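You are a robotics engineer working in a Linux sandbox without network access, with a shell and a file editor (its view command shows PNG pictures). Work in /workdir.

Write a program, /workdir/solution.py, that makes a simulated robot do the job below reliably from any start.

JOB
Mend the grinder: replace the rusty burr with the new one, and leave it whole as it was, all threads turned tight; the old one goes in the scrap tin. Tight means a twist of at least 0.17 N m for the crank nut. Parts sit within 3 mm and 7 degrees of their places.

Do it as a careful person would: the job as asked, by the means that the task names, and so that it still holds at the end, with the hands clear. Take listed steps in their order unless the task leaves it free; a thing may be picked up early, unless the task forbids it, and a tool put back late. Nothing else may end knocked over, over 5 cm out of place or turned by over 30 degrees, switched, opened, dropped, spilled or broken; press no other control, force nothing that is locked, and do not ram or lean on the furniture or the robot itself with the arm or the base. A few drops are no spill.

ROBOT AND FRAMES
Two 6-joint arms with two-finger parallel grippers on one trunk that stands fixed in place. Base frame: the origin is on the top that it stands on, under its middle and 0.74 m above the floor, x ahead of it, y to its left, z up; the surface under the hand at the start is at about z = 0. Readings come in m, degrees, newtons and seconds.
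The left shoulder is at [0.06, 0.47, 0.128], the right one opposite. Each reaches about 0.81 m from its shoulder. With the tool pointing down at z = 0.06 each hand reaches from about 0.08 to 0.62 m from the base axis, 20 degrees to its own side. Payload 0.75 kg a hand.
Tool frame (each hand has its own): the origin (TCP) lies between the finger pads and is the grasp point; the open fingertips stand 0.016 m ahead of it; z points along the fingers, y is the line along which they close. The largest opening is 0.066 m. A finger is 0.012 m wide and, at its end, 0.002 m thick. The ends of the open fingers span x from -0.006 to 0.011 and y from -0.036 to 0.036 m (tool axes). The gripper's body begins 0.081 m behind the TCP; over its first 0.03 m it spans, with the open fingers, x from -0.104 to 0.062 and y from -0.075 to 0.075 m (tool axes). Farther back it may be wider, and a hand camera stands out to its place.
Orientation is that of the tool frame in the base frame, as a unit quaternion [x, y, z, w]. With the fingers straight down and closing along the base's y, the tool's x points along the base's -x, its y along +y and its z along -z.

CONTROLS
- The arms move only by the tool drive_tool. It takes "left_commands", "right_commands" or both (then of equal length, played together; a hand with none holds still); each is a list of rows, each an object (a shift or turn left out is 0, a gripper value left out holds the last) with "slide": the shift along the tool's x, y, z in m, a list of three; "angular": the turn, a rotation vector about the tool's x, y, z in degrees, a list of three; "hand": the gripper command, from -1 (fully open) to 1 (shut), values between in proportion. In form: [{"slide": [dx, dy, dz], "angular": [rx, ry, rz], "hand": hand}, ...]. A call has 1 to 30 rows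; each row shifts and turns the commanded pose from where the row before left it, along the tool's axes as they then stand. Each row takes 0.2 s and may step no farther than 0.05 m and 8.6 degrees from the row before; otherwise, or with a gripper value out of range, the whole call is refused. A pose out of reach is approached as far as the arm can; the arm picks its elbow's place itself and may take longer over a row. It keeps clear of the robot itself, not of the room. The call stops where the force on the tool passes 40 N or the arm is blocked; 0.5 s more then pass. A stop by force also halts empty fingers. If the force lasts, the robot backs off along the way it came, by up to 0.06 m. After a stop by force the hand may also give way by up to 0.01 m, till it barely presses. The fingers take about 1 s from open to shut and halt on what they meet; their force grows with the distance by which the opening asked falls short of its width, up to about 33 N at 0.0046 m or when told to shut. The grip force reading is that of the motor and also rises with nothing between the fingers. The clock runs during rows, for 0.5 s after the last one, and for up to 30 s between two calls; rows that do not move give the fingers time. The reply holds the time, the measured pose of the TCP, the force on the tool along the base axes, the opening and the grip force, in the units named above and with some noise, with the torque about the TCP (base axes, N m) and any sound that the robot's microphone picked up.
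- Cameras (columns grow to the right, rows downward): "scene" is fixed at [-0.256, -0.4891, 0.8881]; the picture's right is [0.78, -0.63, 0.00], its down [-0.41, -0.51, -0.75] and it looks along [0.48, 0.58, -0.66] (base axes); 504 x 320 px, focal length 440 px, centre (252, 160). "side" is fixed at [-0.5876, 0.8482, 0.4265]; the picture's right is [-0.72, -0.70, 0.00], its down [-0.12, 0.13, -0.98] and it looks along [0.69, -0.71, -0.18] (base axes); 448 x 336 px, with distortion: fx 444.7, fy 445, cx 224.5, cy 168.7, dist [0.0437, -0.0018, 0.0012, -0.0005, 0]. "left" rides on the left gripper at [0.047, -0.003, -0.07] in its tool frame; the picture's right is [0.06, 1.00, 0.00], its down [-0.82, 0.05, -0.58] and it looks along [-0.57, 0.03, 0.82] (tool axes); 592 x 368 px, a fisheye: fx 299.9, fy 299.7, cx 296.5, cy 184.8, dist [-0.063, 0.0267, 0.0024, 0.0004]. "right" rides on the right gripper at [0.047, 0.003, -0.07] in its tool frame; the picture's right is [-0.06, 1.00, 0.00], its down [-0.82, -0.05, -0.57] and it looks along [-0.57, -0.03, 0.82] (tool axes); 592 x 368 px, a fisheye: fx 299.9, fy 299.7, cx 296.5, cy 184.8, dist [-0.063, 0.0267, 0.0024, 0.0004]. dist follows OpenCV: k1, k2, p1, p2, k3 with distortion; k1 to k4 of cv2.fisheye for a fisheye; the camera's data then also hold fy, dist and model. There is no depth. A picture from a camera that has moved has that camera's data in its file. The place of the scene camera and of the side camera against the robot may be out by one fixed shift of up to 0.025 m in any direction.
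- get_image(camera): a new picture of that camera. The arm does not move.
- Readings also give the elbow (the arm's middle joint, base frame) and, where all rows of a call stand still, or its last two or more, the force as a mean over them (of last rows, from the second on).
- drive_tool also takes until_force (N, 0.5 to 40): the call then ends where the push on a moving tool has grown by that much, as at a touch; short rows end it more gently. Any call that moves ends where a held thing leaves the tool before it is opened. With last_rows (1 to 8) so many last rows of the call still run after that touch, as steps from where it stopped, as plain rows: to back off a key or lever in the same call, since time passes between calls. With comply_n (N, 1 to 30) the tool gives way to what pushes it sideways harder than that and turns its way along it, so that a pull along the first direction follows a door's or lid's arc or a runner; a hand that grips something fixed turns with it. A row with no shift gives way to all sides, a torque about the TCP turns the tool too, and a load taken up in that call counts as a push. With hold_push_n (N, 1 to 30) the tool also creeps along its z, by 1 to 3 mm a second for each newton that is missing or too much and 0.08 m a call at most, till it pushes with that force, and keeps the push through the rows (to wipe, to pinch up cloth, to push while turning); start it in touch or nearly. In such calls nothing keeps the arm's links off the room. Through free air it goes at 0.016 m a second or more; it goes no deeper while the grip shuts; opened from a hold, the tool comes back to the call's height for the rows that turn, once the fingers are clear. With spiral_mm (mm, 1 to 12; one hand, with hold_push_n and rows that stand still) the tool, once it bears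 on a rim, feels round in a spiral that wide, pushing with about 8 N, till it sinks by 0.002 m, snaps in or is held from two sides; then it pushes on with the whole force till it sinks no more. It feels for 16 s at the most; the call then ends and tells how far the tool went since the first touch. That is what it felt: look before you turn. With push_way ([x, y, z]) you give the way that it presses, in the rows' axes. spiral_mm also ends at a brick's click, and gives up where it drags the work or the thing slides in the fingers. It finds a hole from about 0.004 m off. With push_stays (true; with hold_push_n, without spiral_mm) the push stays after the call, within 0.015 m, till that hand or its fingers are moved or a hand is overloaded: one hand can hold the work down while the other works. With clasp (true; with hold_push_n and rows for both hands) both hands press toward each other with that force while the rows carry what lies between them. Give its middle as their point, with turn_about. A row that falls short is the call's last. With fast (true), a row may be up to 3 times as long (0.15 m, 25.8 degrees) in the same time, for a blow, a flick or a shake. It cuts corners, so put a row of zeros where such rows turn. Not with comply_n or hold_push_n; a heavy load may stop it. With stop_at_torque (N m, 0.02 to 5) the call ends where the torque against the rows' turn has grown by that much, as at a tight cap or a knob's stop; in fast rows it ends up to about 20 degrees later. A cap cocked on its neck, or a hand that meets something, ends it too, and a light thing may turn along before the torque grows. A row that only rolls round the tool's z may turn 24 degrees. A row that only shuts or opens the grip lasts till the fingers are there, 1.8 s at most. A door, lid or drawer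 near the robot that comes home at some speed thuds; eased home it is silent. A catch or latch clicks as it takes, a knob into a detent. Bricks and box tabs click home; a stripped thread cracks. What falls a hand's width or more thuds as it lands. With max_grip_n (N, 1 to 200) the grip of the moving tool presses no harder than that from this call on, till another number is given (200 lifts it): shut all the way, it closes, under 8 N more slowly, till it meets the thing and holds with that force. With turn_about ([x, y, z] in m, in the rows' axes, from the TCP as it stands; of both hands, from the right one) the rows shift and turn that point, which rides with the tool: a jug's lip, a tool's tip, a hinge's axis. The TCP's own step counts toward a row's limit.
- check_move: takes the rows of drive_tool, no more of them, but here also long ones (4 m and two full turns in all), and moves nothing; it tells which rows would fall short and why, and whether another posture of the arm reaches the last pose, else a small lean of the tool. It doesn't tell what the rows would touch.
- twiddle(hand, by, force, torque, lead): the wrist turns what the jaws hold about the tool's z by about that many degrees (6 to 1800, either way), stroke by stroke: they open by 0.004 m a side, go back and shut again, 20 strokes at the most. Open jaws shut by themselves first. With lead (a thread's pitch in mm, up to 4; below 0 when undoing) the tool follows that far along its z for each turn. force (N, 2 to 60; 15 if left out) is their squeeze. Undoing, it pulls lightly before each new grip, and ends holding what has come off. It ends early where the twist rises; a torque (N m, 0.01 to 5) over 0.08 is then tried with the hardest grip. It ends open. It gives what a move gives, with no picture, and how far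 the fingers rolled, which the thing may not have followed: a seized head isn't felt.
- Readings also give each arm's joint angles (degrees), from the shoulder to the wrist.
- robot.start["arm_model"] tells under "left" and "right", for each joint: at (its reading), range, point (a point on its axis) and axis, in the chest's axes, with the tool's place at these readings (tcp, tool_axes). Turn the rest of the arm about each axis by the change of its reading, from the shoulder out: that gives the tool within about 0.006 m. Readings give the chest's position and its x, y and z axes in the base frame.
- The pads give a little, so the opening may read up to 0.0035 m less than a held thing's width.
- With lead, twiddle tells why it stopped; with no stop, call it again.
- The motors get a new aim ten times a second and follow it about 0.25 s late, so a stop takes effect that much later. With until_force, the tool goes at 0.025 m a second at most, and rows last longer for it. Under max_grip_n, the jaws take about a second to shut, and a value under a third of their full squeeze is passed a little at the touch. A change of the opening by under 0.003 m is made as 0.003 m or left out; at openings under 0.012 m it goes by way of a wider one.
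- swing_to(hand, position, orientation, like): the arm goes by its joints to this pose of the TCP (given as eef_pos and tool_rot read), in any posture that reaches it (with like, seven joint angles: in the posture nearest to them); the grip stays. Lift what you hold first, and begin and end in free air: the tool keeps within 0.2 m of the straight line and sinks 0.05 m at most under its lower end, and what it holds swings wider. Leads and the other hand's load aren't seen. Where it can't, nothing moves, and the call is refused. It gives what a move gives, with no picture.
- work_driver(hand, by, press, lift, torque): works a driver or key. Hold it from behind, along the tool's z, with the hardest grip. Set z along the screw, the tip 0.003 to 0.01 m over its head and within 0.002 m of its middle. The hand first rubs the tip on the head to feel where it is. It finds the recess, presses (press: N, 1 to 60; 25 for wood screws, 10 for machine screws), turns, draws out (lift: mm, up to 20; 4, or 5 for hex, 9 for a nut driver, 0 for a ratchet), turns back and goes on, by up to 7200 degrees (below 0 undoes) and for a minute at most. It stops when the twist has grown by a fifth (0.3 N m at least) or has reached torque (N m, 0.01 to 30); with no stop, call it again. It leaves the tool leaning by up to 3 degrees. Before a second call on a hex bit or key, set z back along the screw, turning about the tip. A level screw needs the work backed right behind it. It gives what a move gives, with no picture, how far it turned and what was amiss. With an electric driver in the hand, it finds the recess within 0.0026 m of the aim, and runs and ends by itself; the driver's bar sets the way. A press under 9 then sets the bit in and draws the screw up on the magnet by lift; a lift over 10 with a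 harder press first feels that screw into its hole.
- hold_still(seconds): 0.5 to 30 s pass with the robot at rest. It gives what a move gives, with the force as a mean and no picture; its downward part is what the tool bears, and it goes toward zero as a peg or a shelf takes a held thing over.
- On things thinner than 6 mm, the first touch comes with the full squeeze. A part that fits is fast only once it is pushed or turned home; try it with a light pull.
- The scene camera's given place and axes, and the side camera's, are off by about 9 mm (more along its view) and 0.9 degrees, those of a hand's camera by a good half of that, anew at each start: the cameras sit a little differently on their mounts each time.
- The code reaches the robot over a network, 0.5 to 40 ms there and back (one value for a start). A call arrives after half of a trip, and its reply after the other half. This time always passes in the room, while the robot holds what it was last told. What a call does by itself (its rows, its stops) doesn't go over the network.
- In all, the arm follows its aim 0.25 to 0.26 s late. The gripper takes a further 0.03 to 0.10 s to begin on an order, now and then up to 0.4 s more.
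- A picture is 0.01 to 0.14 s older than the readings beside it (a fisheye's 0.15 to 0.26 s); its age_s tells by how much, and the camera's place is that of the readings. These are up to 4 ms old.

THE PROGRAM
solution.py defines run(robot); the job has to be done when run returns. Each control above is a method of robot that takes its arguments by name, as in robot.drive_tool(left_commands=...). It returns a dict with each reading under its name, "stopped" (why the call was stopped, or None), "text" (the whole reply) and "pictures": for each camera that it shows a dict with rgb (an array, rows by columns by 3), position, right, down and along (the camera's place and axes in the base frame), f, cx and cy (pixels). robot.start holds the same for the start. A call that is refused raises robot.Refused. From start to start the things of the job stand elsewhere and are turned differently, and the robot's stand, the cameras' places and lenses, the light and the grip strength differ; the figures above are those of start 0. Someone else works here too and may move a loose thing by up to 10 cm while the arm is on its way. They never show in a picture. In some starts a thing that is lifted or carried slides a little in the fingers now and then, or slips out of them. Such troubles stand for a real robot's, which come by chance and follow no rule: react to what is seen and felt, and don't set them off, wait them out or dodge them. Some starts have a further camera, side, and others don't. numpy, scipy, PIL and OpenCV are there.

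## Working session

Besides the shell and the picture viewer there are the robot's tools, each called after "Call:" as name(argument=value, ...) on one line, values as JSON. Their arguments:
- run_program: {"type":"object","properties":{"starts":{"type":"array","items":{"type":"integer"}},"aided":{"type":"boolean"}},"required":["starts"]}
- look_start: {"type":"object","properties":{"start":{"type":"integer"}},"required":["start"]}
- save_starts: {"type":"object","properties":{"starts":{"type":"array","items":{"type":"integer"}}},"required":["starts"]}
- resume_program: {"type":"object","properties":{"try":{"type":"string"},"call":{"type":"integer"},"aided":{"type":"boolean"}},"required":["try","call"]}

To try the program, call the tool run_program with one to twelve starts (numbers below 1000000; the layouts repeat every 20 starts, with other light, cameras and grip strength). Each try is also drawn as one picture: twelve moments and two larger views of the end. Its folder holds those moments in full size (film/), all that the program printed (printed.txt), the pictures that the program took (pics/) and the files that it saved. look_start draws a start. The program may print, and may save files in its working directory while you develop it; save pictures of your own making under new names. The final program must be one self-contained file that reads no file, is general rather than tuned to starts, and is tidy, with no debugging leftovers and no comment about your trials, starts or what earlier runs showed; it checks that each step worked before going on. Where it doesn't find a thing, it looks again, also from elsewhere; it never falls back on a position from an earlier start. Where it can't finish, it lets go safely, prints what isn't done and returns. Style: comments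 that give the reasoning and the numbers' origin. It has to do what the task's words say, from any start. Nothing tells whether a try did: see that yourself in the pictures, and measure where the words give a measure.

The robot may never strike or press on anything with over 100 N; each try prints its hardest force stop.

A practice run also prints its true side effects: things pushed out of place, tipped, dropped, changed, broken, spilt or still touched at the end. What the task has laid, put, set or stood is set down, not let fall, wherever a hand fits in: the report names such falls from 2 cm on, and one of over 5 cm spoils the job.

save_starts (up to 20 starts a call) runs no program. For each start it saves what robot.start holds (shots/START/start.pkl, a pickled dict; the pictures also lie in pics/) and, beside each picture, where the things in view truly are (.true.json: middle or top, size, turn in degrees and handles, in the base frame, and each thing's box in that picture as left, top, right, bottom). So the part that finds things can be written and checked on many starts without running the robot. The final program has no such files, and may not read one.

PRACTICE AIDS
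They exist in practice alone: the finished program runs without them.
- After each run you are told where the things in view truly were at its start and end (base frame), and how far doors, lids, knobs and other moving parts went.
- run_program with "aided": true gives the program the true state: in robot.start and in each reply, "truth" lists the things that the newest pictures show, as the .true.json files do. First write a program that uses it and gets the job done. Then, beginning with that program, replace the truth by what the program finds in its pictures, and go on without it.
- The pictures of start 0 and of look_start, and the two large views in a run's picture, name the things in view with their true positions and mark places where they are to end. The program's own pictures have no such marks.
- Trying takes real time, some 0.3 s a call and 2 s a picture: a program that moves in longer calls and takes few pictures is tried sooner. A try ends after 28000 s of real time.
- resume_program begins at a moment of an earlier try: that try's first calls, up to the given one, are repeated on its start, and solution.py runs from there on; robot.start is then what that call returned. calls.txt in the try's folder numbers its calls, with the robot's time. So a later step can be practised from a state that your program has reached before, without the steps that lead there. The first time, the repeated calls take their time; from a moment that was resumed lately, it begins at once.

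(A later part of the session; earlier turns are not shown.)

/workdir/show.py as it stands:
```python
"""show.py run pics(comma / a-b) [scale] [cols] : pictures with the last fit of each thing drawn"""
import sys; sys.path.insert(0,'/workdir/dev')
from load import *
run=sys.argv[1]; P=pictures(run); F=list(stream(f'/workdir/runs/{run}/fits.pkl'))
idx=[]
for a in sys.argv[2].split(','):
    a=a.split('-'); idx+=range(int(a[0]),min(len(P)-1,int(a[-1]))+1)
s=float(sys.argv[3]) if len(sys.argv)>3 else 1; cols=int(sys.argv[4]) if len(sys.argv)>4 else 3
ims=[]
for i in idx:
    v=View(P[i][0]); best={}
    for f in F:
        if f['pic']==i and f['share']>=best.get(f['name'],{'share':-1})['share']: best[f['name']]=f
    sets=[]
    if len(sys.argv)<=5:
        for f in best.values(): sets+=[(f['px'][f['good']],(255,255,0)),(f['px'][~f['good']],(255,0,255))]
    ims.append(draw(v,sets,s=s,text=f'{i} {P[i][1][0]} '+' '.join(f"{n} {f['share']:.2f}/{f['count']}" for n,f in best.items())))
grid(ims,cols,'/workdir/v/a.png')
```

Call:
run_program(starts=[2,3,5,6,8,9,10,11], aided=true)

```text
start 2: the program ran to its end; ended at 764 s after 457 calls; force stops 0; side effects: none; picture: runs/022_start2/film.png
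truly, at the start (base frame, m): new burr middle [0.257, 0.276, 0.011], turned 43.0 degrees; grinder hopper middle [0.195, 0.0, 0.138], turned -90.0 degrees; grinder crank middle [0.195, -0.042, 0.189], turned -90.0 degrees; crank nut middle [0.195, 0.0, 0.188], turned -90.0 degrees; rusty burr middle [0.195, 0.0, 0.108], turned -90.0 degrees; scrap tin top [0.273, -0.288, 0.004], turned -51.0 degrees; grinder drawer middle [0.177, 0.0, 0.028], slid to 0.0 (shut 0.0, open 0.065); scrap tin middle [0.273, -0.288, 0.013], turned -51.0 degrees; leaflet middle [0.536, -0.053, 0.133], turned -96.0 degrees
truly, at the end (base frame, m): new burr middle [0.195, -0.001, 0.108], turned 91.0 degrees; grinder hopper middle [0.195, 0.0, 0.138], turned -91.0 degrees; grinder crank middle [0.195, -0.042, 0.189], turned -90.0 degrees; crank nut middle [0.195, 0.0, 0.189], turned -143.0 degrees; rusty burr middle [0.275, -0.282, 0.015], turned -134.0 degrees; scrap tin top [0.273, -0.288, 0.004], turned -51.0 degrees; scrap tin middle [0.273, -0.288, 0.013], turned -51.0 degrees
truly, parts that move: grinder drawer slides from 0 (shut) to 65 (open) mm: 0 at the start, 0 to 0 on the way, 0 at the end

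start 3: the program ran to its end; ended at 698 s after 419 calls; force stops 0; side effects: none; picture: runs/022_start3/film.png
truly, at the start (base frame, m): new burr middle [0.124, -0.052, 0.011], turned -66.0 degrees; grinder hopper middle [0.195, 0.1, 0.138], turned -90.0 degrees; grinder crank middle [0.195, 0.058, 0.189], turned -90.0 degrees; crank nut middle [0.195, 0.1, 0.188], turned -90.0 degrees; rusty burr middle [0.195, 0.1, 0.108], turned -90.0 degrees; scrap tin top [0.121, -0.204, 0.004], turned -119.0 degrees; leaflet middle [0.402, -0.009, 0.133], turned -91.0 degrees; scrap tin middle [0.121, -0.204, 0.013], turned -119.0 degrees; grinder drawer middle [0.177, 0.1, 0.028], slid to 0.0 (shut 0.0, open 0.065)
truly, at the end (base frame, m): new burr middle [0.196, 0.1, 0.108], turned -90.0 degrees; grinder hopper middle [0.195, 0.1, 0.138], turned -90.0 degrees; grinder crank middle [0.195, 0.058, 0.189], turned -91.0 degrees; crank nut middle [0.195, 0.1, 0.189], turned -18.0 degrees; rusty burr middle [0.117, -0.205, 0.015], turned -106.0 degrees; scrap tin top [0.121, -0.204, 0.004], turned -119.0 degrees; scrap tin middle [0.121, -0.204, 0.013], turned -119.0 degrees
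truly, parts that move: grinder drawer slides from 0 (shut) to 65 (open) mm: 0 at the start, 0 to 0 on the way, 0 at the end

start 5: the program ran to its end; ended at 764 s after 464 calls; force stops 0; side effects: none; picture: runs/022_start5/film.png
truly, at the start (base frame, m): new burr middle [0.359, 0.216, 0.011], turned 31.0 degrees; grinder hopper middle [0.295, 0.05, 0.138], turned -90.0 degrees; grinder crank middle [0.295, 0.008, 0.189], turned -90.0 degrees; crank nut middle [0.295, 0.05, 0.188], turned -90.0 degrees; rusty burr middle [0.295, 0.05, 0.108], turned -90.0 degrees; scrap tin top [0.41, -0.21, 0.004], turned -73.0 degrees; scrap tin middle [0.41, -0.21, 0.013], turned -73.0 degrees
truly, at the end (base frame, m): new burr middle [0.295, 0.05, 0.108], turned -90.0 degrees; grinder hopper middle [0.295, 0.05, 0.138], turned -90.0 degrees; grinder crank middle [0.295, 0.008, 0.189], turned -91.0 degrees; crank nut middle [0.295, 0.05, 0.189], turned -10.0 degrees; rusty burr middle [0.436, -0.197, 0.026], turned -137.0 degrees; scrap tin top [0.413, -0.208, 0.004], turned -73.0 degrees; scrap tin middle [0.413, -0.208, 0.013], turned -73.0 degrees
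truly, parts that move: grinder drawer slides from 0 (shut) to 65 (open) mm: 0 at the start, 0 to 0 on the way, 0 at the end
Trying again: the fingers did not close on the rusty burr.
Trying again: the new burr is not where it was.

start 6: the program ran to its end; ended at 269 s after 143 calls; force stops 0; side effects: none; picture: runs/022_start6/film.png
truly, at the start (base frame, m): new burr middle [0.165, 0.362, 0.011], turned -178.0 degrees; grinder hopper middle [0.195, 0.05, 0.138], turned -90.0 degrees; grinder crank middle [0.195, 0.008, 0.189], turned -90.0 degrees; crank nut middle [0.195, 0.05, 0.188], turned -90.0 degrees; rusty burr middle [0.195, 0.05, 0.108], turned -90.0 degrees; scrap tin top [0.136, -0.172, 0.004], turned -53.0 degrees; leaflet middle [0.435, 0.114, 0.133], turned -94.0 degrees; grinder drawer middle [0.177, 0.05, 0.028], slid to 0.0 (shut 0.0, open 0.065)
truly, at the end (base frame, m): new burr middle [0.165, 0.362, 0.011], turned -178.0 degrees; grinder hopper middle [0.195, 0.05, 0.138], turned -90.0 degrees; grinder crank middle [0.05, 0.18, 0.02], turned -118.0 degrees; crank nut middle [0.25, 0.24, 0.007], turned 8.0 degrees; rusty burr middle [0.195, 0.05, 0.108], turned -90.0 degrees; scrap tin top [0.136, -0.172, 0.004], turned -53.0 degrees; leaflet middle [0.435, 0.114, 0.133], turned -94.0 degrees
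truly, parts that move: grinder drawer slides from 0 (shut) to 65 (open) mm: 0 at the start, 0 to 0 on the way, 0 at the end
Stopped: there is no room on the table for the hopper. Not done: take the hopper off; put the rusty burr in the tin; seat the new burr; put the hopper back; put the crank back; screw the crank nut tight.

start 8: the program ran to its end; ended at 561 s after 369 calls; force stops 0; side effects: none; picture: runs/022_start8/film.png
truly, at the start (base frame, m): new burr middle [0.279, 0.257, 0.011], turned 103.0 degrees; grinder hopper middle [0.295, 0.1, 0.138], turned -90.0 degrees; grinder crank middle [0.295, 0.058, 0.189], turned -90.0 degrees; crank nut middle [0.295, 0.1, 0.188], turned -90.0 degrees; rusty burr middle [0.295, 0.1, 0.108], turned -90.0 degrees; scrap tin top [0.186, -0.209, 0.004], turned -67.0 degrees; grinder drawer middle [0.277, 0.1, 0.028], slid to 0.0 (shut 0.0, open 0.065); leaflet middle [0.516, 0.11, 0.133], turned -88.0 degrees; scrap tin middle [0.186, -0.209, 0.013], turned -67.0 degrees
truly, at the end (base frame, m): new burr middle [0.295, 0.1, 0.108], turned 90.0 degrees; grinder hopper middle [0.295, 0.099, 0.138], turned -90.0 degrees; grinder crank middle [0.21, -0.054, 0.02], turned -18.0 degrees; crank nut middle [0.112, 0.137, 0.007], turned -41.0 degrees; rusty burr middle [0.189, -0.214, 0.015], turned -125.0 degrees; scrap tin top [0.186, -0.209, 0.004], turned -67.0 degrees; scrap tin middle [0.186, -0.209, 0.013], turned -67.0 degrees
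truly, parts that move: grinder drawer slides from 0 (shut) to 65 (open) mm: 0 at the start, 0 to 0 on the way, 0 at the end
Trying again: the hopper slipped out of the fingers.
Trying again: the new burr slipped out of the fingers.
Trying again: the left hand has no clear way to [ 0.13 -0.03  0.1 ].
Trying again: the left hand has no clear way to [ 0.13 -0.03  0.1 ].
Trying again: the left hand has no clear way to [ 0.13 -0.03  0.1 ].
Trying again: the left hand has no clear way to [ 0.13 -0.03  0.1 ].
Trying again: the left hand has no clear way to [ 0.13 -0.03  0.1 ].
Trying again: the left hand has no clear way to [ 0.13 -0.03  0.1 ].
Trying again: the left hand has no clear way to [ 0.13 -0.03  0.1 ].
Trying again: the left hand has no clear way to [ 0.13 -0.03  0.1 ].
Stopped: the crank could not be brought to the seat. Not done: put the crank back; screw the crank nut tight.

start 9: the program ran to its end; ended at 733 s after 450 calls; force stops 0; side effects: none; picture: runs/022_start9/film.png
truly, at the start (base frame, m): new burr middle [0.225, 0.262, 0.011], turned 99.0 degrees; grinder hopper middle [0.245, 0.0, 0.138], turned -90.0 degrees; grinder crank middle [0.245, -0.042, 0.189], turned -90.0 degrees; crank nut middle [0.245, 0.0, 0.188], turned -90.0 degrees; rusty burr middle [0.245, 0.0, 0.108], turned -90.0 degrees; scrap tin top [0.32, -0.222, 0.004], turned -79.0 degrees; grinder drawer middle [0.227, 0.0, 0.028], slid to 0.0 (shut 0.0, open 0.065); scrap tin middle [0.32, -0.222, 0.013], turned -79.0 degrees; leaflet middle [0.551, 0.001, 0.133], turned -75.0 degrees
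truly, at the end (base frame, m): new burr middle [0.245, 0.0, 0.108], turned 91.0 degrees; grinder hopper middle [0.245, 0.001, 0.138], turned -89.0 degrees; grinder crank middle [0.245, -0.042, 0.189], turned -91.0 degrees; crank nut middle [0.245, 0.0, 0.189], turned -24.0 degrees; rusty burr middle [0.317, -0.224, 0.015], turned -136.0 degrees; scrap tin top [0.32, -0.222, 0.004], turned -79.0 degrees; scrap tin middle [0.32, -0.222, 0.013], turned -79.0 degrees
truly, parts that move: grinder drawer slides from 0 (shut) to 65 (open) mm: 0 at the start, 0 to 0 on the way, 0 at the end

start 10: the program ran to its end; ended at 495 s after 287 calls; force stops 0; side effects: none; picture: runs/022_start10/film.png
truly, at the start (base frame, m): new burr middle [0.238, 0.152, 0.011], turned -138.0 degrees; grinder hopper middle [0.245, 0.0, 0.138], turned -90.0 degrees; grinder crank middle [0.245, -0.042, 0.189], turned -90.0 degrees; crank nut middle [0.245, 0.0, 0.188], turned -90.0 degrees; rusty burr middle [0.245, 0.0, 0.108], turned -90.0 degrees; scrap tin top [0.344, -0.18, 0.004], turned -114.0 degrees; grinder drawer middle [0.227, 0.0, 0.028], slid to 0.0 (shut 0.0, open 0.065); scrap tin middle [0.344, -0.18, 0.013], turned -114.0 degrees
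truly, at the end (base frame, m): new burr middle [0.237, 0.179, 0.011], turned -68.0 degrees; grinder hopper middle [0.419, -0.039, 0.031], turned -130.0 degrees; grinder crank middle [0.199, -0.26, 0.02], turned -88.0 degrees; crank nut middle [0.136, -0.16, 0.007], turned 18.0 degrees; rusty burr middle [0.35, -0.19, 0.015], turned -135.0 degrees; scrap tin top [0.344, -0.18, 0.004], turned -114.0 degrees; scrap tin middle [0.344, -0.18, 0.013], turned -114.0 degrees
truly, parts that move: grinder drawer slides from 0 (shut) to 65 (open) mm: 0 at the start, 0 to 0 on the way, 0 at the end
Trying again: the new burr has been moved.
Trying again: the new burr is not to be made out in the fingers.
Trying again: the new burr is not to be made out in the fingers.
Trying again: the new burr is not to be made out in the fingers.
Trying again: the new burr is not to be made out in the fingers.
Trying again: the new burr is not to be made out in the fingers.
Trying again: the new burr is not to be made out in the fingers.
Trying again: the new burr is not to be made out in the fingers.
Stopped: the new burr could not be brought to the seat. Not done: seat the new burr; put the hopper back; put the crank back; screw the crank nut tight.

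start 11: the program ran to its end; ended at 740 s after 462 calls; force stops 0; side effects: none; picture: runs/022_start11/film.png
truly, at the start (base frame, m): new burr middle [0.219, 0.198, 0.011], turned -88.0 degrees; grinder hopper middle [0.295, 0.05, 0.138], turned -90.0 degrees; grinder crank middle [0.295, 0.008, 0.189], turned -90.0 degrees; crank nut middle [0.295, 0.05, 0.188], turned -90.0 degrees; rusty burr middle [0.295, 0.05, 0.108], turned -90.0 degrees; scrap tin top [0.404, -0.145, 0.004], turned -123.0 degrees; grinder drawer middle [0.277, 0.05, 0.028], slid to 0.0 (shut 0.0, open 0.065); leaflet middle [0.532, 0.181, 0.133], turned -99.0 degrees
truly, at the end (base frame, m): new burr middle [0.295, 0.05, 0.108], turned -90.0 degrees; grinder hopper middle [0.295, 0.05, 0.138], turned -91.0 degrees; grinder crank middle [0.295, 0.008, 0.189], turned -90.0 degrees; crank nut middle [0.295, 0.05, 0.189], turned -18.0 degrees; rusty burr middle [0.402, -0.152, 0.015], turned -120.0 degrees; scrap tin top [0.404, -0.145, 0.004], turned -123.0 degrees; leaflet middle [0.532, 0.181, 0.133], turned -99.0 degrees
truly, parts that move: grinder drawer slides from 0 (shut) to 65 (open) mm: 0 at the start, 0 to 0 on the way, 0 at the end
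Trying again: the crank does not go on.
```

```bash
cd /workdir; for s in 5 6 ; do echo "=== $s"; grep -v -e creep -e stroke -e 'bite at' runs/022_start$s/out.txt | cut -c1-190 | head -120; done
```

```text
=== 5
[0 p0 0s] fingers left 1.0 [ 7.23 -1.13 -6.95 -0.38  0.04  0.16]
[1 p0 1s] fingers right 1.0 [-2.28  3.33  5.98  0.13 -0.01 -0.14]
[2 p0 2s] ===== find the grinder, the new burr and the tin
[2 p0 2s] checkpoint 0 call 2
[5 p1 7s]   calibrate left [ 7.31  3.46 -0.09 -2.04  4.31 -0.  ] 0.84 369
[8 p2 13s]   calibrate left [ 2.01 -0.09 -2.1  -0.   -0.31  0.39] 0.87 224
[11 p3 20s]   calibrate left [-2.82  0.18  0.09 -0.28  0.14  0.14] 0.84 211
[21 p6 37s]   calibrate right [-27.91  -8.2    3.3    1.43   3.63  -0.77] 0.85 306
[24 p7 41s]   calibrate right [-0.24  3.01  2.61  0.24 -0.1   0.1 ] 0.92 233
[27 p8 47s]   calibrate right [ 3.34 -1.19 -3.89 -0.39 -0.77 -0.55] 0.88 251
[33 p10 58s] leaflet 0.8842315 [0.51 0.23 0.  ] -16.0
[33 p10 58s] survey at [285.3  51.3  97. ] yaw -0.4 tilt 0.0 | truth@33 [295.  50. 138.] yaw 0.0 tilt 0 [array([ 2.02,  0.07,  0.1 , -4.97,  0.06, -0.82]), array([ 1.95,  0.28, -0.11, -3.94,
[33 p10 58s]   note scrap tin at [ 431.6 -199.    11.3] yaw 109.2 tilt 0.0 | truth@33 [ 410. -210.   13.] yaw 17.0 tilt 0
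[33 p10 58s]   note new burr at [362.4 230.6  11.3] yaw 122.6 tilt 0.0 | truth@33 [359. 216.  11.] yaw 121.0 tilt 0
[33 p10 58s] ===== take the crank nut off
[33 p10 58s] checkpoint 1 call 33
[33 p10 58s] plan crank nut table left 3.09 turn -60 lean 0 park
[37 p11 68s]   note new burr at [358.9 216.7   9.2] yaw 122.9 tilt 0.0 | truth@37 [359. 216.  11.] yaw 121.0 tilt 0
[37 p11 68s] parking crank nut [0.13 0.16] -17
[41 p12 73s]   calibrate left [-0.08  0.98  1.37  0.42  0.56 -0.07] 0.95 310
[44 p13 76s]   calibrate left [-0.07 -0.07 -0.25  0.24  0.19 -0.23] 0.96 315
[46 p13 78s]   at grip [-0.09 -0.4  -1.49  0.23  0.15 -0.32]
[93 p13 196s]   pull 6.548148091732569 [-6.6 10.  -4.8]
[97 p14 199s]   weigh crank nut [ 0.69  0.05  1.96 -0.04  1.11 -0.03] 0.97 35
[101 p15 209s]   weigh crank nut [-0.14 -0.06  0.24 -0.07 -0.19  0.05] 1.0 36
[104 p15 213s]   down [ 0.52 -0.58 -1.54 -0.26 -0.26 -0.01] 6 [-0.3  4.5 13.8]
[110 p16 220s]   note crank nut at [131.1 160.1   4. ] yaw -77.2 tilt 0.0 | truth@110 [135. 158.   7.] yaw 56.0 tilt 0
[110 p16 220s] ===== take the crank off
[110 p16 220s] checkpoint 2 call 110
[110 p16 220s] plan crank table left 3.01 turn -90 lean 12 park
[113 p17 224s] parking crank [0.15 0.26] 53
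[117 p18 229s]   calibrate left [ 0.93  0.21 -0.16  0.25 -0.47 -0.02] 0.95 381
[120 p19 232s]   calibrate left [-0.23  0.29  0.12  0.11 -0.25  0.53] 0.98 209
[123 p19 236s]   at grip [ 0.19 -0.62  0.77  0.08  0.11 -0.02]
[128 p20 241s]   weigh crank [-1.3  -0.11  1.76  0.06  1.65  0.65] 0.95 218
[132 p21 251s]   weigh crank [-0.06  0.05  0.01  0.19 -0.03  0.04] 0.8 183
[136 p21 256s]   down [ 1.14 -1.82 -3.82 -0.42 -0.58  0.18] 9 [-2.1  9.3 29.9]
[142 p22 263s]   note crank at [184.1 233.3  17.8] yaw 53.1 tilt 0.0 | truth@142 [188. 232.  20.] yaw 53.0 tilt 0
[142 p22 263s] ===== take the hopper off
[142 p22 263s] checkpoint 3 call 142
[142 p22 263s] plan hopper table left 3.01 turn -90 lean 12 park
[145 p23 268s] parking hopper [0.31 0.4 ] 74
[149 p24 274s]   calibrate left [ 0.11 -0.63 -0.01  0.07 -0.17  0.  ] 0.98 378
[152 p25 277s]   calibrate left [-0.13  0.3   0.1  -0.21 -0.17  0.52] 0.96 204
[154 p25 280s]   at grip [ 0.17 -0.32  1.36  0.26  0.07  0.  ]
[159 p26 286s]   weigh hopper [-0.07  0.45 -0.28 -0.1  -0.59 -0.25] 0.87 247
[163 p27 296s]   weigh hopper [ 0.08 -0.    0.11 -0.03 -0.2   0.12] 0.86 246
[167 p27 301s]   down [ 2.23 -1.   -2.73 -0.19 -0.08 -0.09] 6 [-3.3  2.4 14.1]
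[173 p28 307s]   note hopper at [312.1 398.4  27.6] yaw 73.9 tilt 0.0 | truth@173 [314. 397.  31.] yaw 74.0 tilt 0
[173 p28 307s] ===== put the rusty burr in the tin
[173 p28 307s] checkpoint 4 call 173
[173 p28 307s] plan rusty burr tin right 0.72 turn 75 lean 24 direct
[178 p29 318s]   calibrate right [-2.74 -0.53  0.47 -0.13  0.3   0.15] 0.9 185
[181 p30 321s]   calibrate right [-1.    1.11  0.55  0.23  0.5   0.2 ] 0.93 239
[184 p30 324s]   at grip [-0.18 -0.43 -1.56 -0.2   0.01  0.1 ]
[185 p30 330s] SETBACK the fingers did not close on the rusty burr
[188 p30 333s] plan rusty burr tin right 0.72 turn 75 lean 24 direct
[192 p31 337s]   calibrate right [ 1.44 -1.48 -0.1  -0.2   0.   -0.06] 0.94 190
[195 p32 341s]   calibrate right [-1.21  0.97  0.23  0.18  0.35  0.21] 0.9 233
[197 p32 344s]   at grip [-0.16 -0.18  0.89 -0.04  0.17 -0.2 ]
[201 p33 351s]   weigh rusty burr [-0.38  0.47  0.2   0.09 -0.91  0.19] 0.69 141
[205 p34 360s]   weigh rusty burr [-0.01 -0.12  0.03  0.27  0.13  0.27] 0.72 148
[205 p34 360s]   note scrap tin at [ 429.5 -200.9   13.7] yaw 106.9 tilt 0.0 | truth@205 [ 410. -210.   13.] yaw 17.0 tilt 0
[209 p34 365s]   down [ 2.2   2.78  8.73  0.78 -1.43  0.46] 3 [-3.7 -2.6 14.9]
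[215 p35 372s]   note rusty burr at [ 436.8 -194.9   19.1] yaw -47.2 tilt 0.0 | truth@215 [ 436. -197.   26.] yaw -47.0 tilt 21
[215 p35 372s] ===== seat the new burr
[215 p35 372s] checkpoint 5 call 215
[215 p35 372s] plan new burr seat left 0.19 turn 90 lean 12 direct
[221 p36 386s]   note new burr at [354.8 215.6   6.8] yaw 120.8 tilt 0.0 | truth@221 [359. 216.  11.] yaw 121.0 tilt 0
[224 p37 390s] SETBACK the new burr is not where it was
[233 p39 403s]   note new burr at [412.1 296.4   8.4] yaw 123.9 tilt 0.0 | truth@233 [416. 296.  11.] yaw 125.0 tilt 0
[233 p39 403s] plan new burr seat left 0.07 turn -90 lean 12 direct
[237 p40 409s]   note new burr at [412.4 295.8   7. ] yaw 123.8 tilt 0.0 | truth@237 [416. 296.  11.] yaw 125.0 tilt 0
[240 p41 412s]   note new burr at [411.9 295.3   8.6] yaw 123.8 tilt 0.0 | truth@240 [416. 296.  11.] yaw 125.0 tilt 0
[245 p41 417s]   at grip [-0.2  -0.42 -1.85  0.07 -0.08 -0.01]
[250 p42 422s]   weigh new burr [-0.86 -0.69 -0.05  0.81  0.19 -0.43] 0.71 173
[255 p43 438s]   calibrate left [-0.26  0.19 -0.64 -0.19 -0.   -0.06] 0.96 173
[255 p43 438s]   weigh new burr [ 0.59 -0.11 -0.75  0.05  0.67  0.46] 0.7 154
[258 p43 440s]   over gate [-0.17 -0.5  13.7   0.37  0.14  0.35] at [290.5  50.9 121.7] yaw -0.0 tilt 0.4 | truth@258 [294.  49. 121.] yaw 1.0 tilt 1
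[267 p43 447s]   home [ 0.24 -0.45  0.66  0.18 -0.22 -0.22] at [291.   50.9 108.7] yaw -0.6 tilt 0.3 | truth@267 [295.  49. 108.] yaw 0.0 tilt 0
[273 p44 454s]   calibrate left [ 0.56  0.06  0.45  0.07  0.03 -0.16] 0.97 289
[273 p44 454s]   mounted new burr [ 0.43  0.03  1.32 -0.37  0.01  1.05] 0.82 at [291.1  51.4 109.3] yaw 0.7 tilt 0.4 | truth@273 [295.  49. 108.] yaw 0.0 tilt 0
[273 p44 454s] ===== put the hopper back
[273 p44 454s] checkpoint 6 call 273
[273 p44 454s] plan hopper seat left 0.01 turn -90 lean 12 direct
[277 p45 460s]   note hopper at [312.4 398.1  27.8] yaw 74.5 tilt 0.0 | truth@277 [314. 397.  31.] yaw 74.0 tilt 0
[280 p46 463s]   note hopper at [311.6 398.6  28.5] yaw 74.2 tilt 0.0 | truth@280 [314. 397.  31.] yaw 74.0 tilt 0
[284 p46 467s]   at grip [ 0.15  0.18  0.49  0.01 -0.13  0.13]
[289 p47 472s]   weigh hopper [-0.13  0.33 -0.49  0.41  0.23 -0.18] 0.86 253
[293 p48 484s]   weigh hopper [ 0.9  -0.01  4.28  0.05  0.29  1.98] 0.88 256
[296 p48 486s]   over gate [ 0.04 -0.19 61.51 -0.35 -0.3   0.19] at [290.9  51.  199.5] yaw -0.2 tilt 0.5 | truth@296 [295.  50. 199.] yaw 0.0 tilt 0
[319 p48 504s]   home [ 0.22 -0.58 -0.03  0.1   0.23  0.03] at [290.8  50.8 138. ] yaw -0.4 tilt 0.2 | truth@319 [295.  50. 138.] yaw 0.0 tilt 0
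[325 p49 511s]   calibrate left [-0.5   0.24  0.05 -0.2  -0.58 -0.15] 0.58 161
[325 p49 511s]   mounted hopper [ 0.44 -0.76 -0.38 -0.01  0.11  0.31] 0.97 at [291.2  50.6 137.6] yaw -0.1 tilt 0.1 | truth@325 [295.  50. 138.] yaw 0.0 tilt 0
[325 p49 511s] ===== put the crank back
[325 p49 511s] checkpoint 7 call 325
[325 p49 511s] plan crank seat left 0.03 turn -90 lean 12 direct
[329 p50 517s]   note crank at [184.7 232.1  17. ] yaw 53.2 tilt 0.0 | truth@329 [188. 232.  20.] yaw 53.0 tilt 0
[332 p51 520s]   note crank at [184.6 233.1  18.2] yaw 53.1 tilt 0.0 | truth@332 [188. 232.  20.] yaw 53.0 tilt 0
[337 p51 525s]   at grip [-0.67 -0.03 -0.59  0.09  0.11  0.32]
[341 p52 529s]   weigh crank [-0.88  0.01  1.59  0.72 -0.99  0.19] 0.87 202
[345 p53 540s]   calibrate left [ 0.13 -0.69  0.02 -0.02  0.37  0.26] 0.97 200
[345 p53 540s]   weigh crank [-0.27 -0.05  0.64 -0.3  -0.17 -0.04] 0.93 216
[347 p53 541s]   over gate [-0.    0.02 27.72 -0.1   0.19 -0.11] at [290.4   9.  216.8] yaw -0.5 tilt 0.2 | truth@347 [295.   9. 218.] yaw 0.0 tilt 1
[359 p53 553s]     wiggle 0.8 0 [-0.49 -1.86 -1.03  0.7   0.15  0.08] [ 3.2 -7.6  3.3]
[360 p53 554s]   home [-0.57 -1.54 -2.09  0.74  0.12 -0.07] at [289.8   7.4 186.3] yaw -0.5 tilt 0.7 | truth@360 [295.   8. 188.] yaw 0.0 tilt 2
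[366 p54 560s]   calibrate left [ 0.11  0.33 -0.1   0.4   0.13 -0.16] 0.93 324
[366 p54 560s]   mounted crank [-0.55  0.26  0.6   3.57  0.27 -0.03] 0.95 at [290.    8.  186.9] yaw -0.4 tilt 3.6 | truth@366 [295.   7. 187.] yaw 0.0 tilt 4
[366 p54 560s] ===== screw the crank nut tight
[366 p54 560s] checkpoint 8 call 366
[366 p54 560s] plan crank nut seat left 0.09 turn 0 lean 0 direct
[370 p55 565s]   note crank nut at [130.1 160.1   3.9] yaw -77.2 tilt 0.0 | truth@370 [135. 158.   7.] yaw 56.0 tilt 0
[373 p56 568s]   note crank nut at [130.1 160.4   3.8] yaw -77.2 tilt 0.0 | truth@373 [135. 158.   7.] yaw 56.0 tilt 0
[377 p56 573s]   at grip [ 0.2   0.5   1.52  0.05 -0.04  0.31]
[382 p57 577s]   weigh crank nut [ 1.07 -4.03  7.38 -0.03  2.24  2.72] 0.91 32
[386 p58 588s]   calibrate left [-0.69 -0.29  0.17  0.15  0.9  -0.18] 0.95 253
[386 p58 588s]   weigh crank nut [-0.09 -0.22  0.21  0.11 -0.33  0.09] 1.0 35
[391 p58 591s]   over gate [ 0.51  0.52 16.28  0.    0.06 -0.07] at [290.9  51.6 204.3] yaw -60.5 tilt 0.1 | truth@391 [296.  50. 205.] yaw 78.0 tilt 2
[395 p58 597s]     wiggle 0.8 0 [ 0.52 -1.41 13.42 -0.48 -0.09  0.23] [ 4.2 -7.6 14.6]
[396 p58 600s]     wiggle 0.8 3 [ 0.1  -0.92 13.32 -0.16 -0.2   1.36] [-2.8  3.3  4.8]
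=== 6
[0 p0 0s] fingers left 1.0 [-4.41 -3.81  5.96 -0.19  0.14 -0.06]
[1 p0 1s] fingers right 1.0 [ 5.76  0.49 -4.25 -0.13  0.08  0.3 ]
[2 p0 2s] ===== find the grinder, the new burr and the tin
[2 p0 2s] checkpoint 0 call 2
[5 p1 8s]   calibrate left [ 6.73  2.09  7.07 -1.23  3.97 -0.  ] 0.92 308
[8 p2 14s]   calibrate left [ 0.95  0.32 -1.77  0.1   0.31  0.42] 0.77 230
[11 p3 20s]   calibrate left [-1.36  1.05  1.31 -0.12  0.43  0.09] 0.86 239
[21 p6 37s]   calibrate right [-19.91  -6.29  -0.35   0.2    1.4   -2.51] 0.82 282
[24 p7 41s]   calibrate right [0.05 0.41 0.07 0.19 0.13 0.16] 0.86 196
[27 p8 46s]   calibrate right [ 1.03  0.42 -0.78  0.2  -0.71 -0.4 ] 0.88 253
[33 p10 56s] leaflet 0.81312126 [0.36 0.13 0.  ] -2.0
[33 p10 56s] survey at [191.7  51.6  97. ] yaw -0.1 tilt 0.0 | truth@33 [195.  50. 138.] yaw 0.0 tilt 0 [array([ 1.82,  0.55, -0.15, -4.53, -0.77, -2.07]), array([ 0.28,  0.63, -1.04, -1.2 ,
[33 p10 56s]   note scrap tin at [ 158.1 -173.9   10.2] yaw 128.8 tilt 0.0 | truth@33 [ 136. -172.   13.] yaw 37.0 tilt 0
[33 p10 56s]   note new burr at [169.3 367.9  10.3] yaw -0.0 tilt 0.0 | truth@33 [165. 362.  11.] yaw -88.0 tilt 0
[33 p10 56s] ===== take the crank nut off
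[33 p10 56s] checkpoint 1 call 33
[33 p10 56s] plan crank nut table left 3.0 turn -75 lean 0 park
[37 p11 66s] parking crank nut [0.25 0.24] 25
[41 p12 71s]   calibrate left [-0.83  0.59  0.82  0.3   0.25 -0.28] 0.95 362
[44 p13 74s]   calibrate left [-0.56  0.1  -0.14  0.16  0.1  -0.01] 0.94 249
[49 p13 79s]   at grip [ 0.73 -0.15 -1.31  0.19  0.15  0.21]
[94 p13 196s]   pull 10.690495962630386 [-1.8  5.3 -4.9]
[98 p14 199s]   weigh crank nut [-0.59  0.01  1.7  -0.01 -0.01 -0.  ] 0.98 44
[102 p15 208s]   weigh crank nut [-0.26 -0.07  0.34 -0.03 -0.82  0.05] 0.96 43
[106 p15 214s]   down [ 1.13 -0.23 -2.67  0.02 -0.14 -0.11] 6 [ 0.1  3.8 15.5]
[112 p16 220s]   note crank nut at [252.5 240.7   3.8] yaw -50.6 tilt 0.0 | truth@112 [250. 240.   7.] yaw 98.0 tilt 0
[112 p16 220s] ===== take the crank off
[112 p16 220s] checkpoint 2 call 112
[112 p16 220s] plan crank table left 3.01 turn -90 lean 12 park
[115 p17 225s] parking crank [0.07 0.22] -28
[119 p18 230s]   calibrate left [ 0.81  0.15 -0.3   0.24 -0.24 -0.04] 0.96 372
[122 p19 233s]   calibrate left [-0.85 -0.05  0.17 -0.27  0.13 -0.13] 0.96 184
[125 p19 237s]   at grip [ 0.77  0.19 -1.02  0.1   0.33  0.01]
[129 p20 241s]   weigh crank [-0.42 -0.45  0.53  0.55  1.97  0.57] 0.95 269
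[132 p21 248s]   weigh crank [-0.1   0.   -0.02  0.14 -0.2   0.01] 0.93 260
[135 p21 253s]   down [-0.35 -1.97 -1.38 -0.63 -0.08 -0.14] 6 [ 1.1  6.7 23.3]
[141 p22 260s]   note crank at [ 52.  180.5  19.9] yaw -28.2 tilt 0.0 | truth@141 [ 50. 180.  20.] yaw -28.0 tilt 0
[141 p22 260s] ===== take the hopper off
[141 p22 260s] checkpoint 3 call 141
[141 p22 260s] plan hopper table left 3.01 turn -90 lean 12 park
[141 p22 260s] STOPPED there is no room on the table for the hopper
[143 p22 268s] END 6 268.5
```

```bash
cd /workdir && for s in 8 ; do echo "=== $s"; grep -v -e creep -e stroke -e 'bite at' -e calibrate runs/022_start$s/out.txt | cut -c1-190 | head -120; done;  for s in 10 ; do echo "=== $s"; grep -v -e creep -e stroke -e 'bite at' -e calibrate runs/022_start$s/out.txt | cut -c1-190 | sed -n '/seat the new/,$p' | head -40; done; grep -h -e tight runs/022_start*/out.txt | grep -v ===
```

```text
=== 8
[0 p0 0s] fingers left 0.9682539682539683 [-0.72  0.02 -7.08 -0.26  0.01 -0.53]
[1 p0 1s] fingers right 1.0 [ 5.41  2.24 -2.33 -0.09  0.07  0.37]
[2 p0 2s] ===== find the grinder, the new burr and the tin
[2 p0 2s] checkpoint 0 call 2
[33 p10 51s] leaflet 0.90854865 [0.43 0.11 0.  ] 2.0
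[33 p10 51s] survey at [288.8  99.9  97. ] yaw -0.1 tilt 0.0 | truth@33 [295. 100. 138.] yaw 0.0 tilt 0 [array([ 0.22, -1.01,  1.23,  0.06, -1.15,  0.65]), array([ 0.17, -0.1 , -0.24, -1.25,
[33 p10 51s]   note scrap tin at [ 186.3 -215.6    8.9] yaw 112.2 tilt 0.0 | truth@33 [ 186. -209.   13.] yaw 23.0 tilt 0
[33 p10 51s]   note new burr at [278.5 257.4  10.6] yaw 13.1 tilt 0.0 | truth@33 [279. 257.  11.] yaw 193.0 tilt 0
[33 p10 51s] ===== take the crank nut off
[33 p10 51s] checkpoint 1 call 33
[33 p10 51s] plan crank nut table left 3.0 turn -60 lean 0 park
[37 p11 62s]   note new burr at [279.9 258.7   9.7] yaw 12.3 tilt 0.0 | truth@37 [279. 257.  11.] yaw 193.0 tilt 0
[37 p11 62s] parking crank nut [0.11 0.14] -21
[48 p13 74s]   at grip [-0.37  0.54 -1.45  0.48 -0.03 -0.11]
[95 p13 189s]   pull 11.418368827456948 [-4.   7.5 -3.4]
[99 p14 192s]   weigh crank nut [ 0.73  0.11 -0.58  0.02  0.8  -0.07] 0.95 36
[103 p15 202s]   weigh crank nut [-0.04 -0.12  0.16 -0.04 -0.09  0.07] 1.0 38
[106 p15 206s]   down [ 0.7  -0.54 -0.99 -0.21  0.08  0.11] 6 [-2.   4.  18.8]
[112 p16 213s]   note crank nut at [110.8 138.2   3.3] yaw -81.2 tilt 0.0 | truth@112 [112. 137.   7.] yaw 49.0 tilt 0
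[112 p16 213s] ===== take the crank off
[112 p16 213s] checkpoint 2 call 112
[112 p16 213s] plan crank table left 3.02 turn -90 lean 12 park
[115 p17 217s] parking crank [ 0.17 -0.04] 72
[125 p19 229s]   at grip [-0.44  0.42 -0.25  0.26  0.29 -0.16]
[129 p20 234s]   weigh crank [-0.04 -0.07  0.51  0.17  0.28 -0.03] 0.97 242
[132 p21 240s]   weigh crank [-0.09  0.04  0.32  0.19 -0.13 -0.03] 0.99 248
[134 p21 244s]   down [-0.2  -1.29  1.03 -0.29 -0.21  0.02] 3 [-1.7  3.3  8.6]
[140 p22 250s]   note crank at [208.6 -55.9  21.4] yaw 72.6 tilt 0.0 | truth@140 [210. -54.  20.] yaw 72.0 tilt 0
[140 p22 250s] ===== take the hopper off
[140 p22 250s] checkpoint 3 call 140
[140 p22 250s] plan hopper table left 3.02 turn -90 lean 12 park
[143 p23 257s]   note new burr at [279.4 256.2   8.8] yaw 13.0 tilt 0.0 | truth@143 [279. 257.  11.] yaw 193.0 tilt 0
[143 p23 257s] parking hopper [0.33 0.44] 84
[154 p25 271s]   at grip [ 0.65  0.08 -0.05 -0.02 -0.42 -0.2 ]
[159 p26 277s]   weigh hopper [ 0.02  0.85 -0.13 -0.25 -0.56 -0.51] 0.82 178
[161 p26 286s]   stopped: stopped in row 16 (left hand): the held thing left the tool; the commanded pose is now the measured one
[163 p26 288s] SETBACK the hopper slipped out of the fingers
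[169 p27 294s]   note hopper at [303.  397.5  26.9] yaw 77.1 tilt 0.0 | truth@169 [303. 400.  31.] yaw 77.0 tilt 0
[169 p27 294s] ===== put the rusty burr in the tin
[169 p27 294s] checkpoint 4 call 169
[169 p27 294s] plan rusty burr tin left 3.02 turn -90 lean 12 park
[172 p28 300s] parking rusty burr [ 0.35 -0.06] 59
[181 p30 311s]   at grip [-0.06  0.58 -0.65 -0.01  0.   -0.26]
[186 p31 320s]   weigh rusty burr [-0.09  0.3  -0.2  -0.59  0.8  -0.27] 0.76 161
[190 p32 328s]   weigh rusty burr [ 0.27  0.22  1.75 -0.21  0.49 -4.33] 0.73 155
[192 p32 332s]   down [ 0.39 -1.13  2.35 -0.57 -0.24 -0.24] 3 [ 2.2 -6.   9.3]
[198 p33 339s]   note rusty burr at [349.6 -61.8  12.6] yaw 58.7 tilt 0.0 | truth@198 [351. -59.  11.] yaw 59.0 tilt 0
[198 p33 339s] plan rusty burr tin right 0.17 turn 90 lean 12 direct
[205 p34 358s]   note rusty burr at [350.4 -60.2  11.6] yaw 58.6 tilt 0.0 | truth@205 [351. -59.  11.] yaw 59.0 tilt 0
[208 p35 362s]   note rusty burr at [350.9 -60.9  12.2] yaw 58.7 tilt 0.0 | truth@208 [351. -59.  11.] yaw 59.0 tilt 0
[211 p35 365s]   at grip [-0.5  -0.19 -0.12 -0.05 -0.04 -0.07]
[216 p36 370s]   weigh rusty burr [-0.28  0.49  0.63 -0.14  0.7   0.66] 0.76 161
[219 p37 377s]   weigh rusty burr [ 0.03  0.19 -0.08 -0.   -0.13 -0.48] 0.75 161
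[219 p37 377s]   note scrap tin at [ 185.2 -211.5   15. ] yaw 112.5 tilt 0.0 | truth@219 [ 186. -209.   13.] yaw 23.0 tilt 0
[221 p37 381s]   down [ 1.71  1.62  1.44  0.68 -0.66 -0.15] 3 [-0.5 -3.3 17. ]
[227 p38 387s]   note rusty burr at [ 187.4 -215.4   16.9] yaw -35.3 tilt 0.0 | truth@227 [ 189. -214.   15.] yaw -35.0 tilt 0
[227 p38 387s] ===== seat the new burr
[227 p38 387s] checkpoint 5 call 227
[227 p38 387s] plan new burr seat left 0.03 turn -90 lean 12 direct
[232 p39 399s]   note new burr at [278.3 257.1   8.8] yaw 12.9 tilt 0.0 | truth@232 [279. 257.  11.] yaw 193.0 tilt 0
[235 p40 402s]   note new burr at [278.2 257.    9.7] yaw 12.2 tilt 0.0 | truth@235 [279. 257.  11.] yaw 193.0 tilt 0
[240 p40 407s]   at grip [ 0.68  0.25 -0.47  0.4  -0.2  -0.69]
[244 p41 411s]   weigh new burr [ 0.84  2.04 -0.94 -0.41 -0.14 -0.94] 0.68 195
[245 p41 414s]   stopped: stopped in row 8 (left hand): the held thing left the tool; the commanded pose is now the measured one
[245 p41 414s]    heard: thud
[247 p41 416s] SETBACK the new burr slipped out of the fingers
[253 p42 422s]   note new burr at [200.2 219.3   5.4] yaw -0.8 tilt 0.0 | truth@253 [201. 222.  11.] yaw 179.0 tilt 0
[253 p42 422s] plan new burr seat left 0.03 turn -90 lean 12 direct
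[257 p43 427s]   note new burr at [200.9 223.1   9.3] yaw -0.3 tilt 0.0 | truth@257 [201. 222.  11.] yaw 179.0 tilt 0
[260 p44 430s]   note new burr at [200.8 223.3  10.3] yaw -0.6 tilt 0.0 | truth@260 [201. 222.  11.] yaw 179.0 tilt 0
[263 p44 433s]   at grip [ 0.56  0.1  -0.43  0.22  0.12 -0.18]
[267 p45 438s]   weigh new burr [-0.41  1.39  0.4  -0.12 -0.93 -0.15] 0.66 197
[272 p46 452s]   weigh new burr [-0.04  0.04 -0.42 -0.   -0.4  -0.18] 0.78 215
[273 p46 453s]   over gate [ 0.16 -0.26 14.25  0.07  0.28  0.18] at [294.3  99.7 122.3] yaw 0.1 tilt 0.3 | truth@273 [295. 100. 122.] yaw 180.0 tilt 1
[280 p46 458s]   home [ 0.62 -0.38  0.51 -0.17  0.08 -0.01] at [294.8  99.5 108.5] yaw -0.1 tilt 0.2 | truth@280 [296.  99. 108.] yaw 180.0 tilt 0
[286 p47 465s]   mounted new burr [ 0.58  0.05  0.61  0.03 -0.25  2.55] 0.88 at [294.8  99.9 108.6] yaw 2.5 tilt 0.3 | truth@286 [295. 100. 108.] yaw 180.0 tilt 0
[286 p47 465s] ===== put the hopper back
[286 p47 465s] checkpoint 6 call 286
[286 p47 465s] plan hopper seat left 0.02 turn -90 lean 12 direct
[291 p48 474s]   note hopper at [302.8 398.3  27.4] yaw 76.9 tilt 0.0 | truth@291 [303. 400.  31.] yaw 77.0 tilt 0
[294 p49 477s]   note hopper at [301.8 398.8  28.9] yaw 77.0 tilt 0.0 | truth@294 [303. 400.  31.] yaw 77.0 tilt 0
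[298 p49 481s]   at grip [ 0.46  0.41  0.11 -0.   -0.33  0.19]
[302 p50 485s]   weigh hopper [ 0.32  0.46 -0.42  0.37 -0.03 -0.04] 0.85 199
[306 p51 497s]   weigh hopper [ 0.    0.02 -0.02  0.05  0.02 -0.03] 0.8 174
[310 p51 500s]   over gate [-0.66  0.16 59.75  0.23  0.09 -0.12] at [293.6 100.3 197.8] yaw -0.2 tilt 0.2 | truth@310 [294. 100. 198.] yaw 0.0 tilt 0
[329 p51 515s]   home [ 0.03 -0.19 -0.03 -0.21  0.11 -0.07] at [294.3  99.7 138. ] yaw -0.1 tilt 0.2 | truth@329 [295.  99. 138.] yaw 0.0 tilt 0
[335 p52 522s]   mounted hopper [-0.15 -1.06 -0.12  0.12  0.28 -0.25] 0.96 at [294.3  98.9 137.9] yaw -0.3 tilt 0.3 | truth@335 [295.  99. 138.] yaw 0.0 tilt 0
[335 p52 522s] ===== put the crank back
[335 p52 522s] checkpoint 7 call 335
[335 p52 522s] plan crank seat left 0.07 turn -90 lean 12 direct
[336 p52 524s] SETBACK the left hand has no clear way to [ 0.13 -0.03  0.1 ]
[339 p52 527s] plan crank seat left 0.07 turn -90 lean 12 direct
[340 p52 528s] SETBACK the left hand has no clear way to [ 0.13 -0.03  0.1 ]
[343 p52 531s] plan crank seat left 0.07 turn -90 lean 12 direct
[344 p52 532s] SETBACK the left hand has no clear way to [ 0.13 -0.03  0.1 ]
[347 p52 535s] plan crank seat left 0.07 turn -90 lean 12 direct
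[348 p52 536s] SETBACK the left hand has no clear way to [ 0.13 -0.03  0.1 ]
[351 p52 539s] plan crank seat left 0.07 turn -90 lean 12 direct
[352 p52 540s] SETBACK the left hand has no clear way to [ 0.13 -0.03  0.1 ]
[355 p52 542s] plan crank seat left 0.07 turn -90 lean 12 direct
[356 p52 543s] SETBACK the left hand has no clear way to [ 0.13 -0.03  0.1 ]
[359 p52 546s] plan crank seat left 0.07 turn -90 lean 12 direct
[360 p52 546s] SETBACK the left hand has no clear way to [ 0.13 -0.03  0.1 ]
[363 p52 549s] plan crank seat left 0.07 turn -90 lean 12 direct
[364 p52 550s] SETBACK the left hand has no clear way to [ 0.13 -0.03  0.1 ]
[367 p52 554s] STOPPED the crank could not be brought to the seat
[369 p52 561s] END 2 560.9
=== 10
[198 p34 344s] ===== seat the new burr
[198 p34 344s] checkpoint 5 call 198
[198 p34 344s] plan new burr seat left 0.32 turn 120 lean 12 direct
[204 p35 358s]   note new burr at [231.  152.9  12.4] yaw 110.7 tilt 0.0 | truth@204 [238. 152.  11.] yaw -48.0 tilt 0
[204 p35 358s] SETBACK the new burr has been moved
[207 p35 361s] plan new burr seat left 0.35 turn 120 lean 12 direct
[211 p36 365s]   note new burr at [230.4 152.3  11.3] yaw 108.1 tilt 0.0 | truth@211 [238. 152.  11.] yaw -48.0 tilt 0
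[214 p37 368s]   note new burr at [231.2 153.1  11. ] yaw 110.7 tilt 0.0 | truth@214 [238. 152.  11.] yaw -48.0 tilt 0
[217 p37 371s]   at grip [-0.13  0.1  -0.46  0.06  0.23 -0.04]
[221 p38 375s]   weigh new burr [ 0.72 -0.27 -1.33 -0.01  0.75 -0.61] 0.57 181
[226 p39 389s] SETBACK the new burr is not to be made out in the fingers
[229 p40 395s]   not weighed
[233 p41 402s] SETBACK the new burr is not to be made out in the fingers
[237 p42 408s]   not weighed
[242 p43 416s] SETBACK the new burr is not to be made out in the fingers
[246 p44 422s]   not weighed
[251 p45 430s] SETBACK the new burr is not to be made out in the fingers
[255 p46 437s]   not weighed
[259 p47 444s] SETBACK the new burr is not to be made out in the fingers
[262 p48 449s]   not weighed
[266 p49 457s] SETBACK the new burr is not to be made out in the fingers
[270 p50 463s]   not weighed
[274 p51 470s] SETBACK the new burr is not to be made out in the fingers
[274 p51 470s] STOPPED the new burr could not be brought to the seat
[278 p52 477s]   not weighed
[283 p53 488s]   down [ 1.17 -1.13  1.1  -0.5  -0.17  0.08] 3 [-0.8  2.5 13.1]
[287 p53 495s] END 4 495.4
[455 p54 729s]   tight 0.12 [0.   0.15 0.2  0.16 0.23 0.26 0.32] 0.0235
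[450 p53 752s]   tight 0.12 [0.   0.16 0.24 0.32] 0.0233
[412 p52 687s]   tight 0.13 [0.   0.25 0.3 ] 0.0231
[457 p58 753s]   tight 0.11 [0.   0.13 0.17 0.19 0.29 0.35] 0.0235
[443 p52 722s]   tight 0.13 [ 0.   -0.09  0.17  0.22  0.3 ] 0.0234
```

```bash
cd /workdir && python3 show.py 022_start5 9,10,30,34,35,37 1.1 3 && cp v/a.png v/b.png && python3 show.py 022_start10 35,37,38,39,40,41 1.1 3
```

```text
(no output)
```

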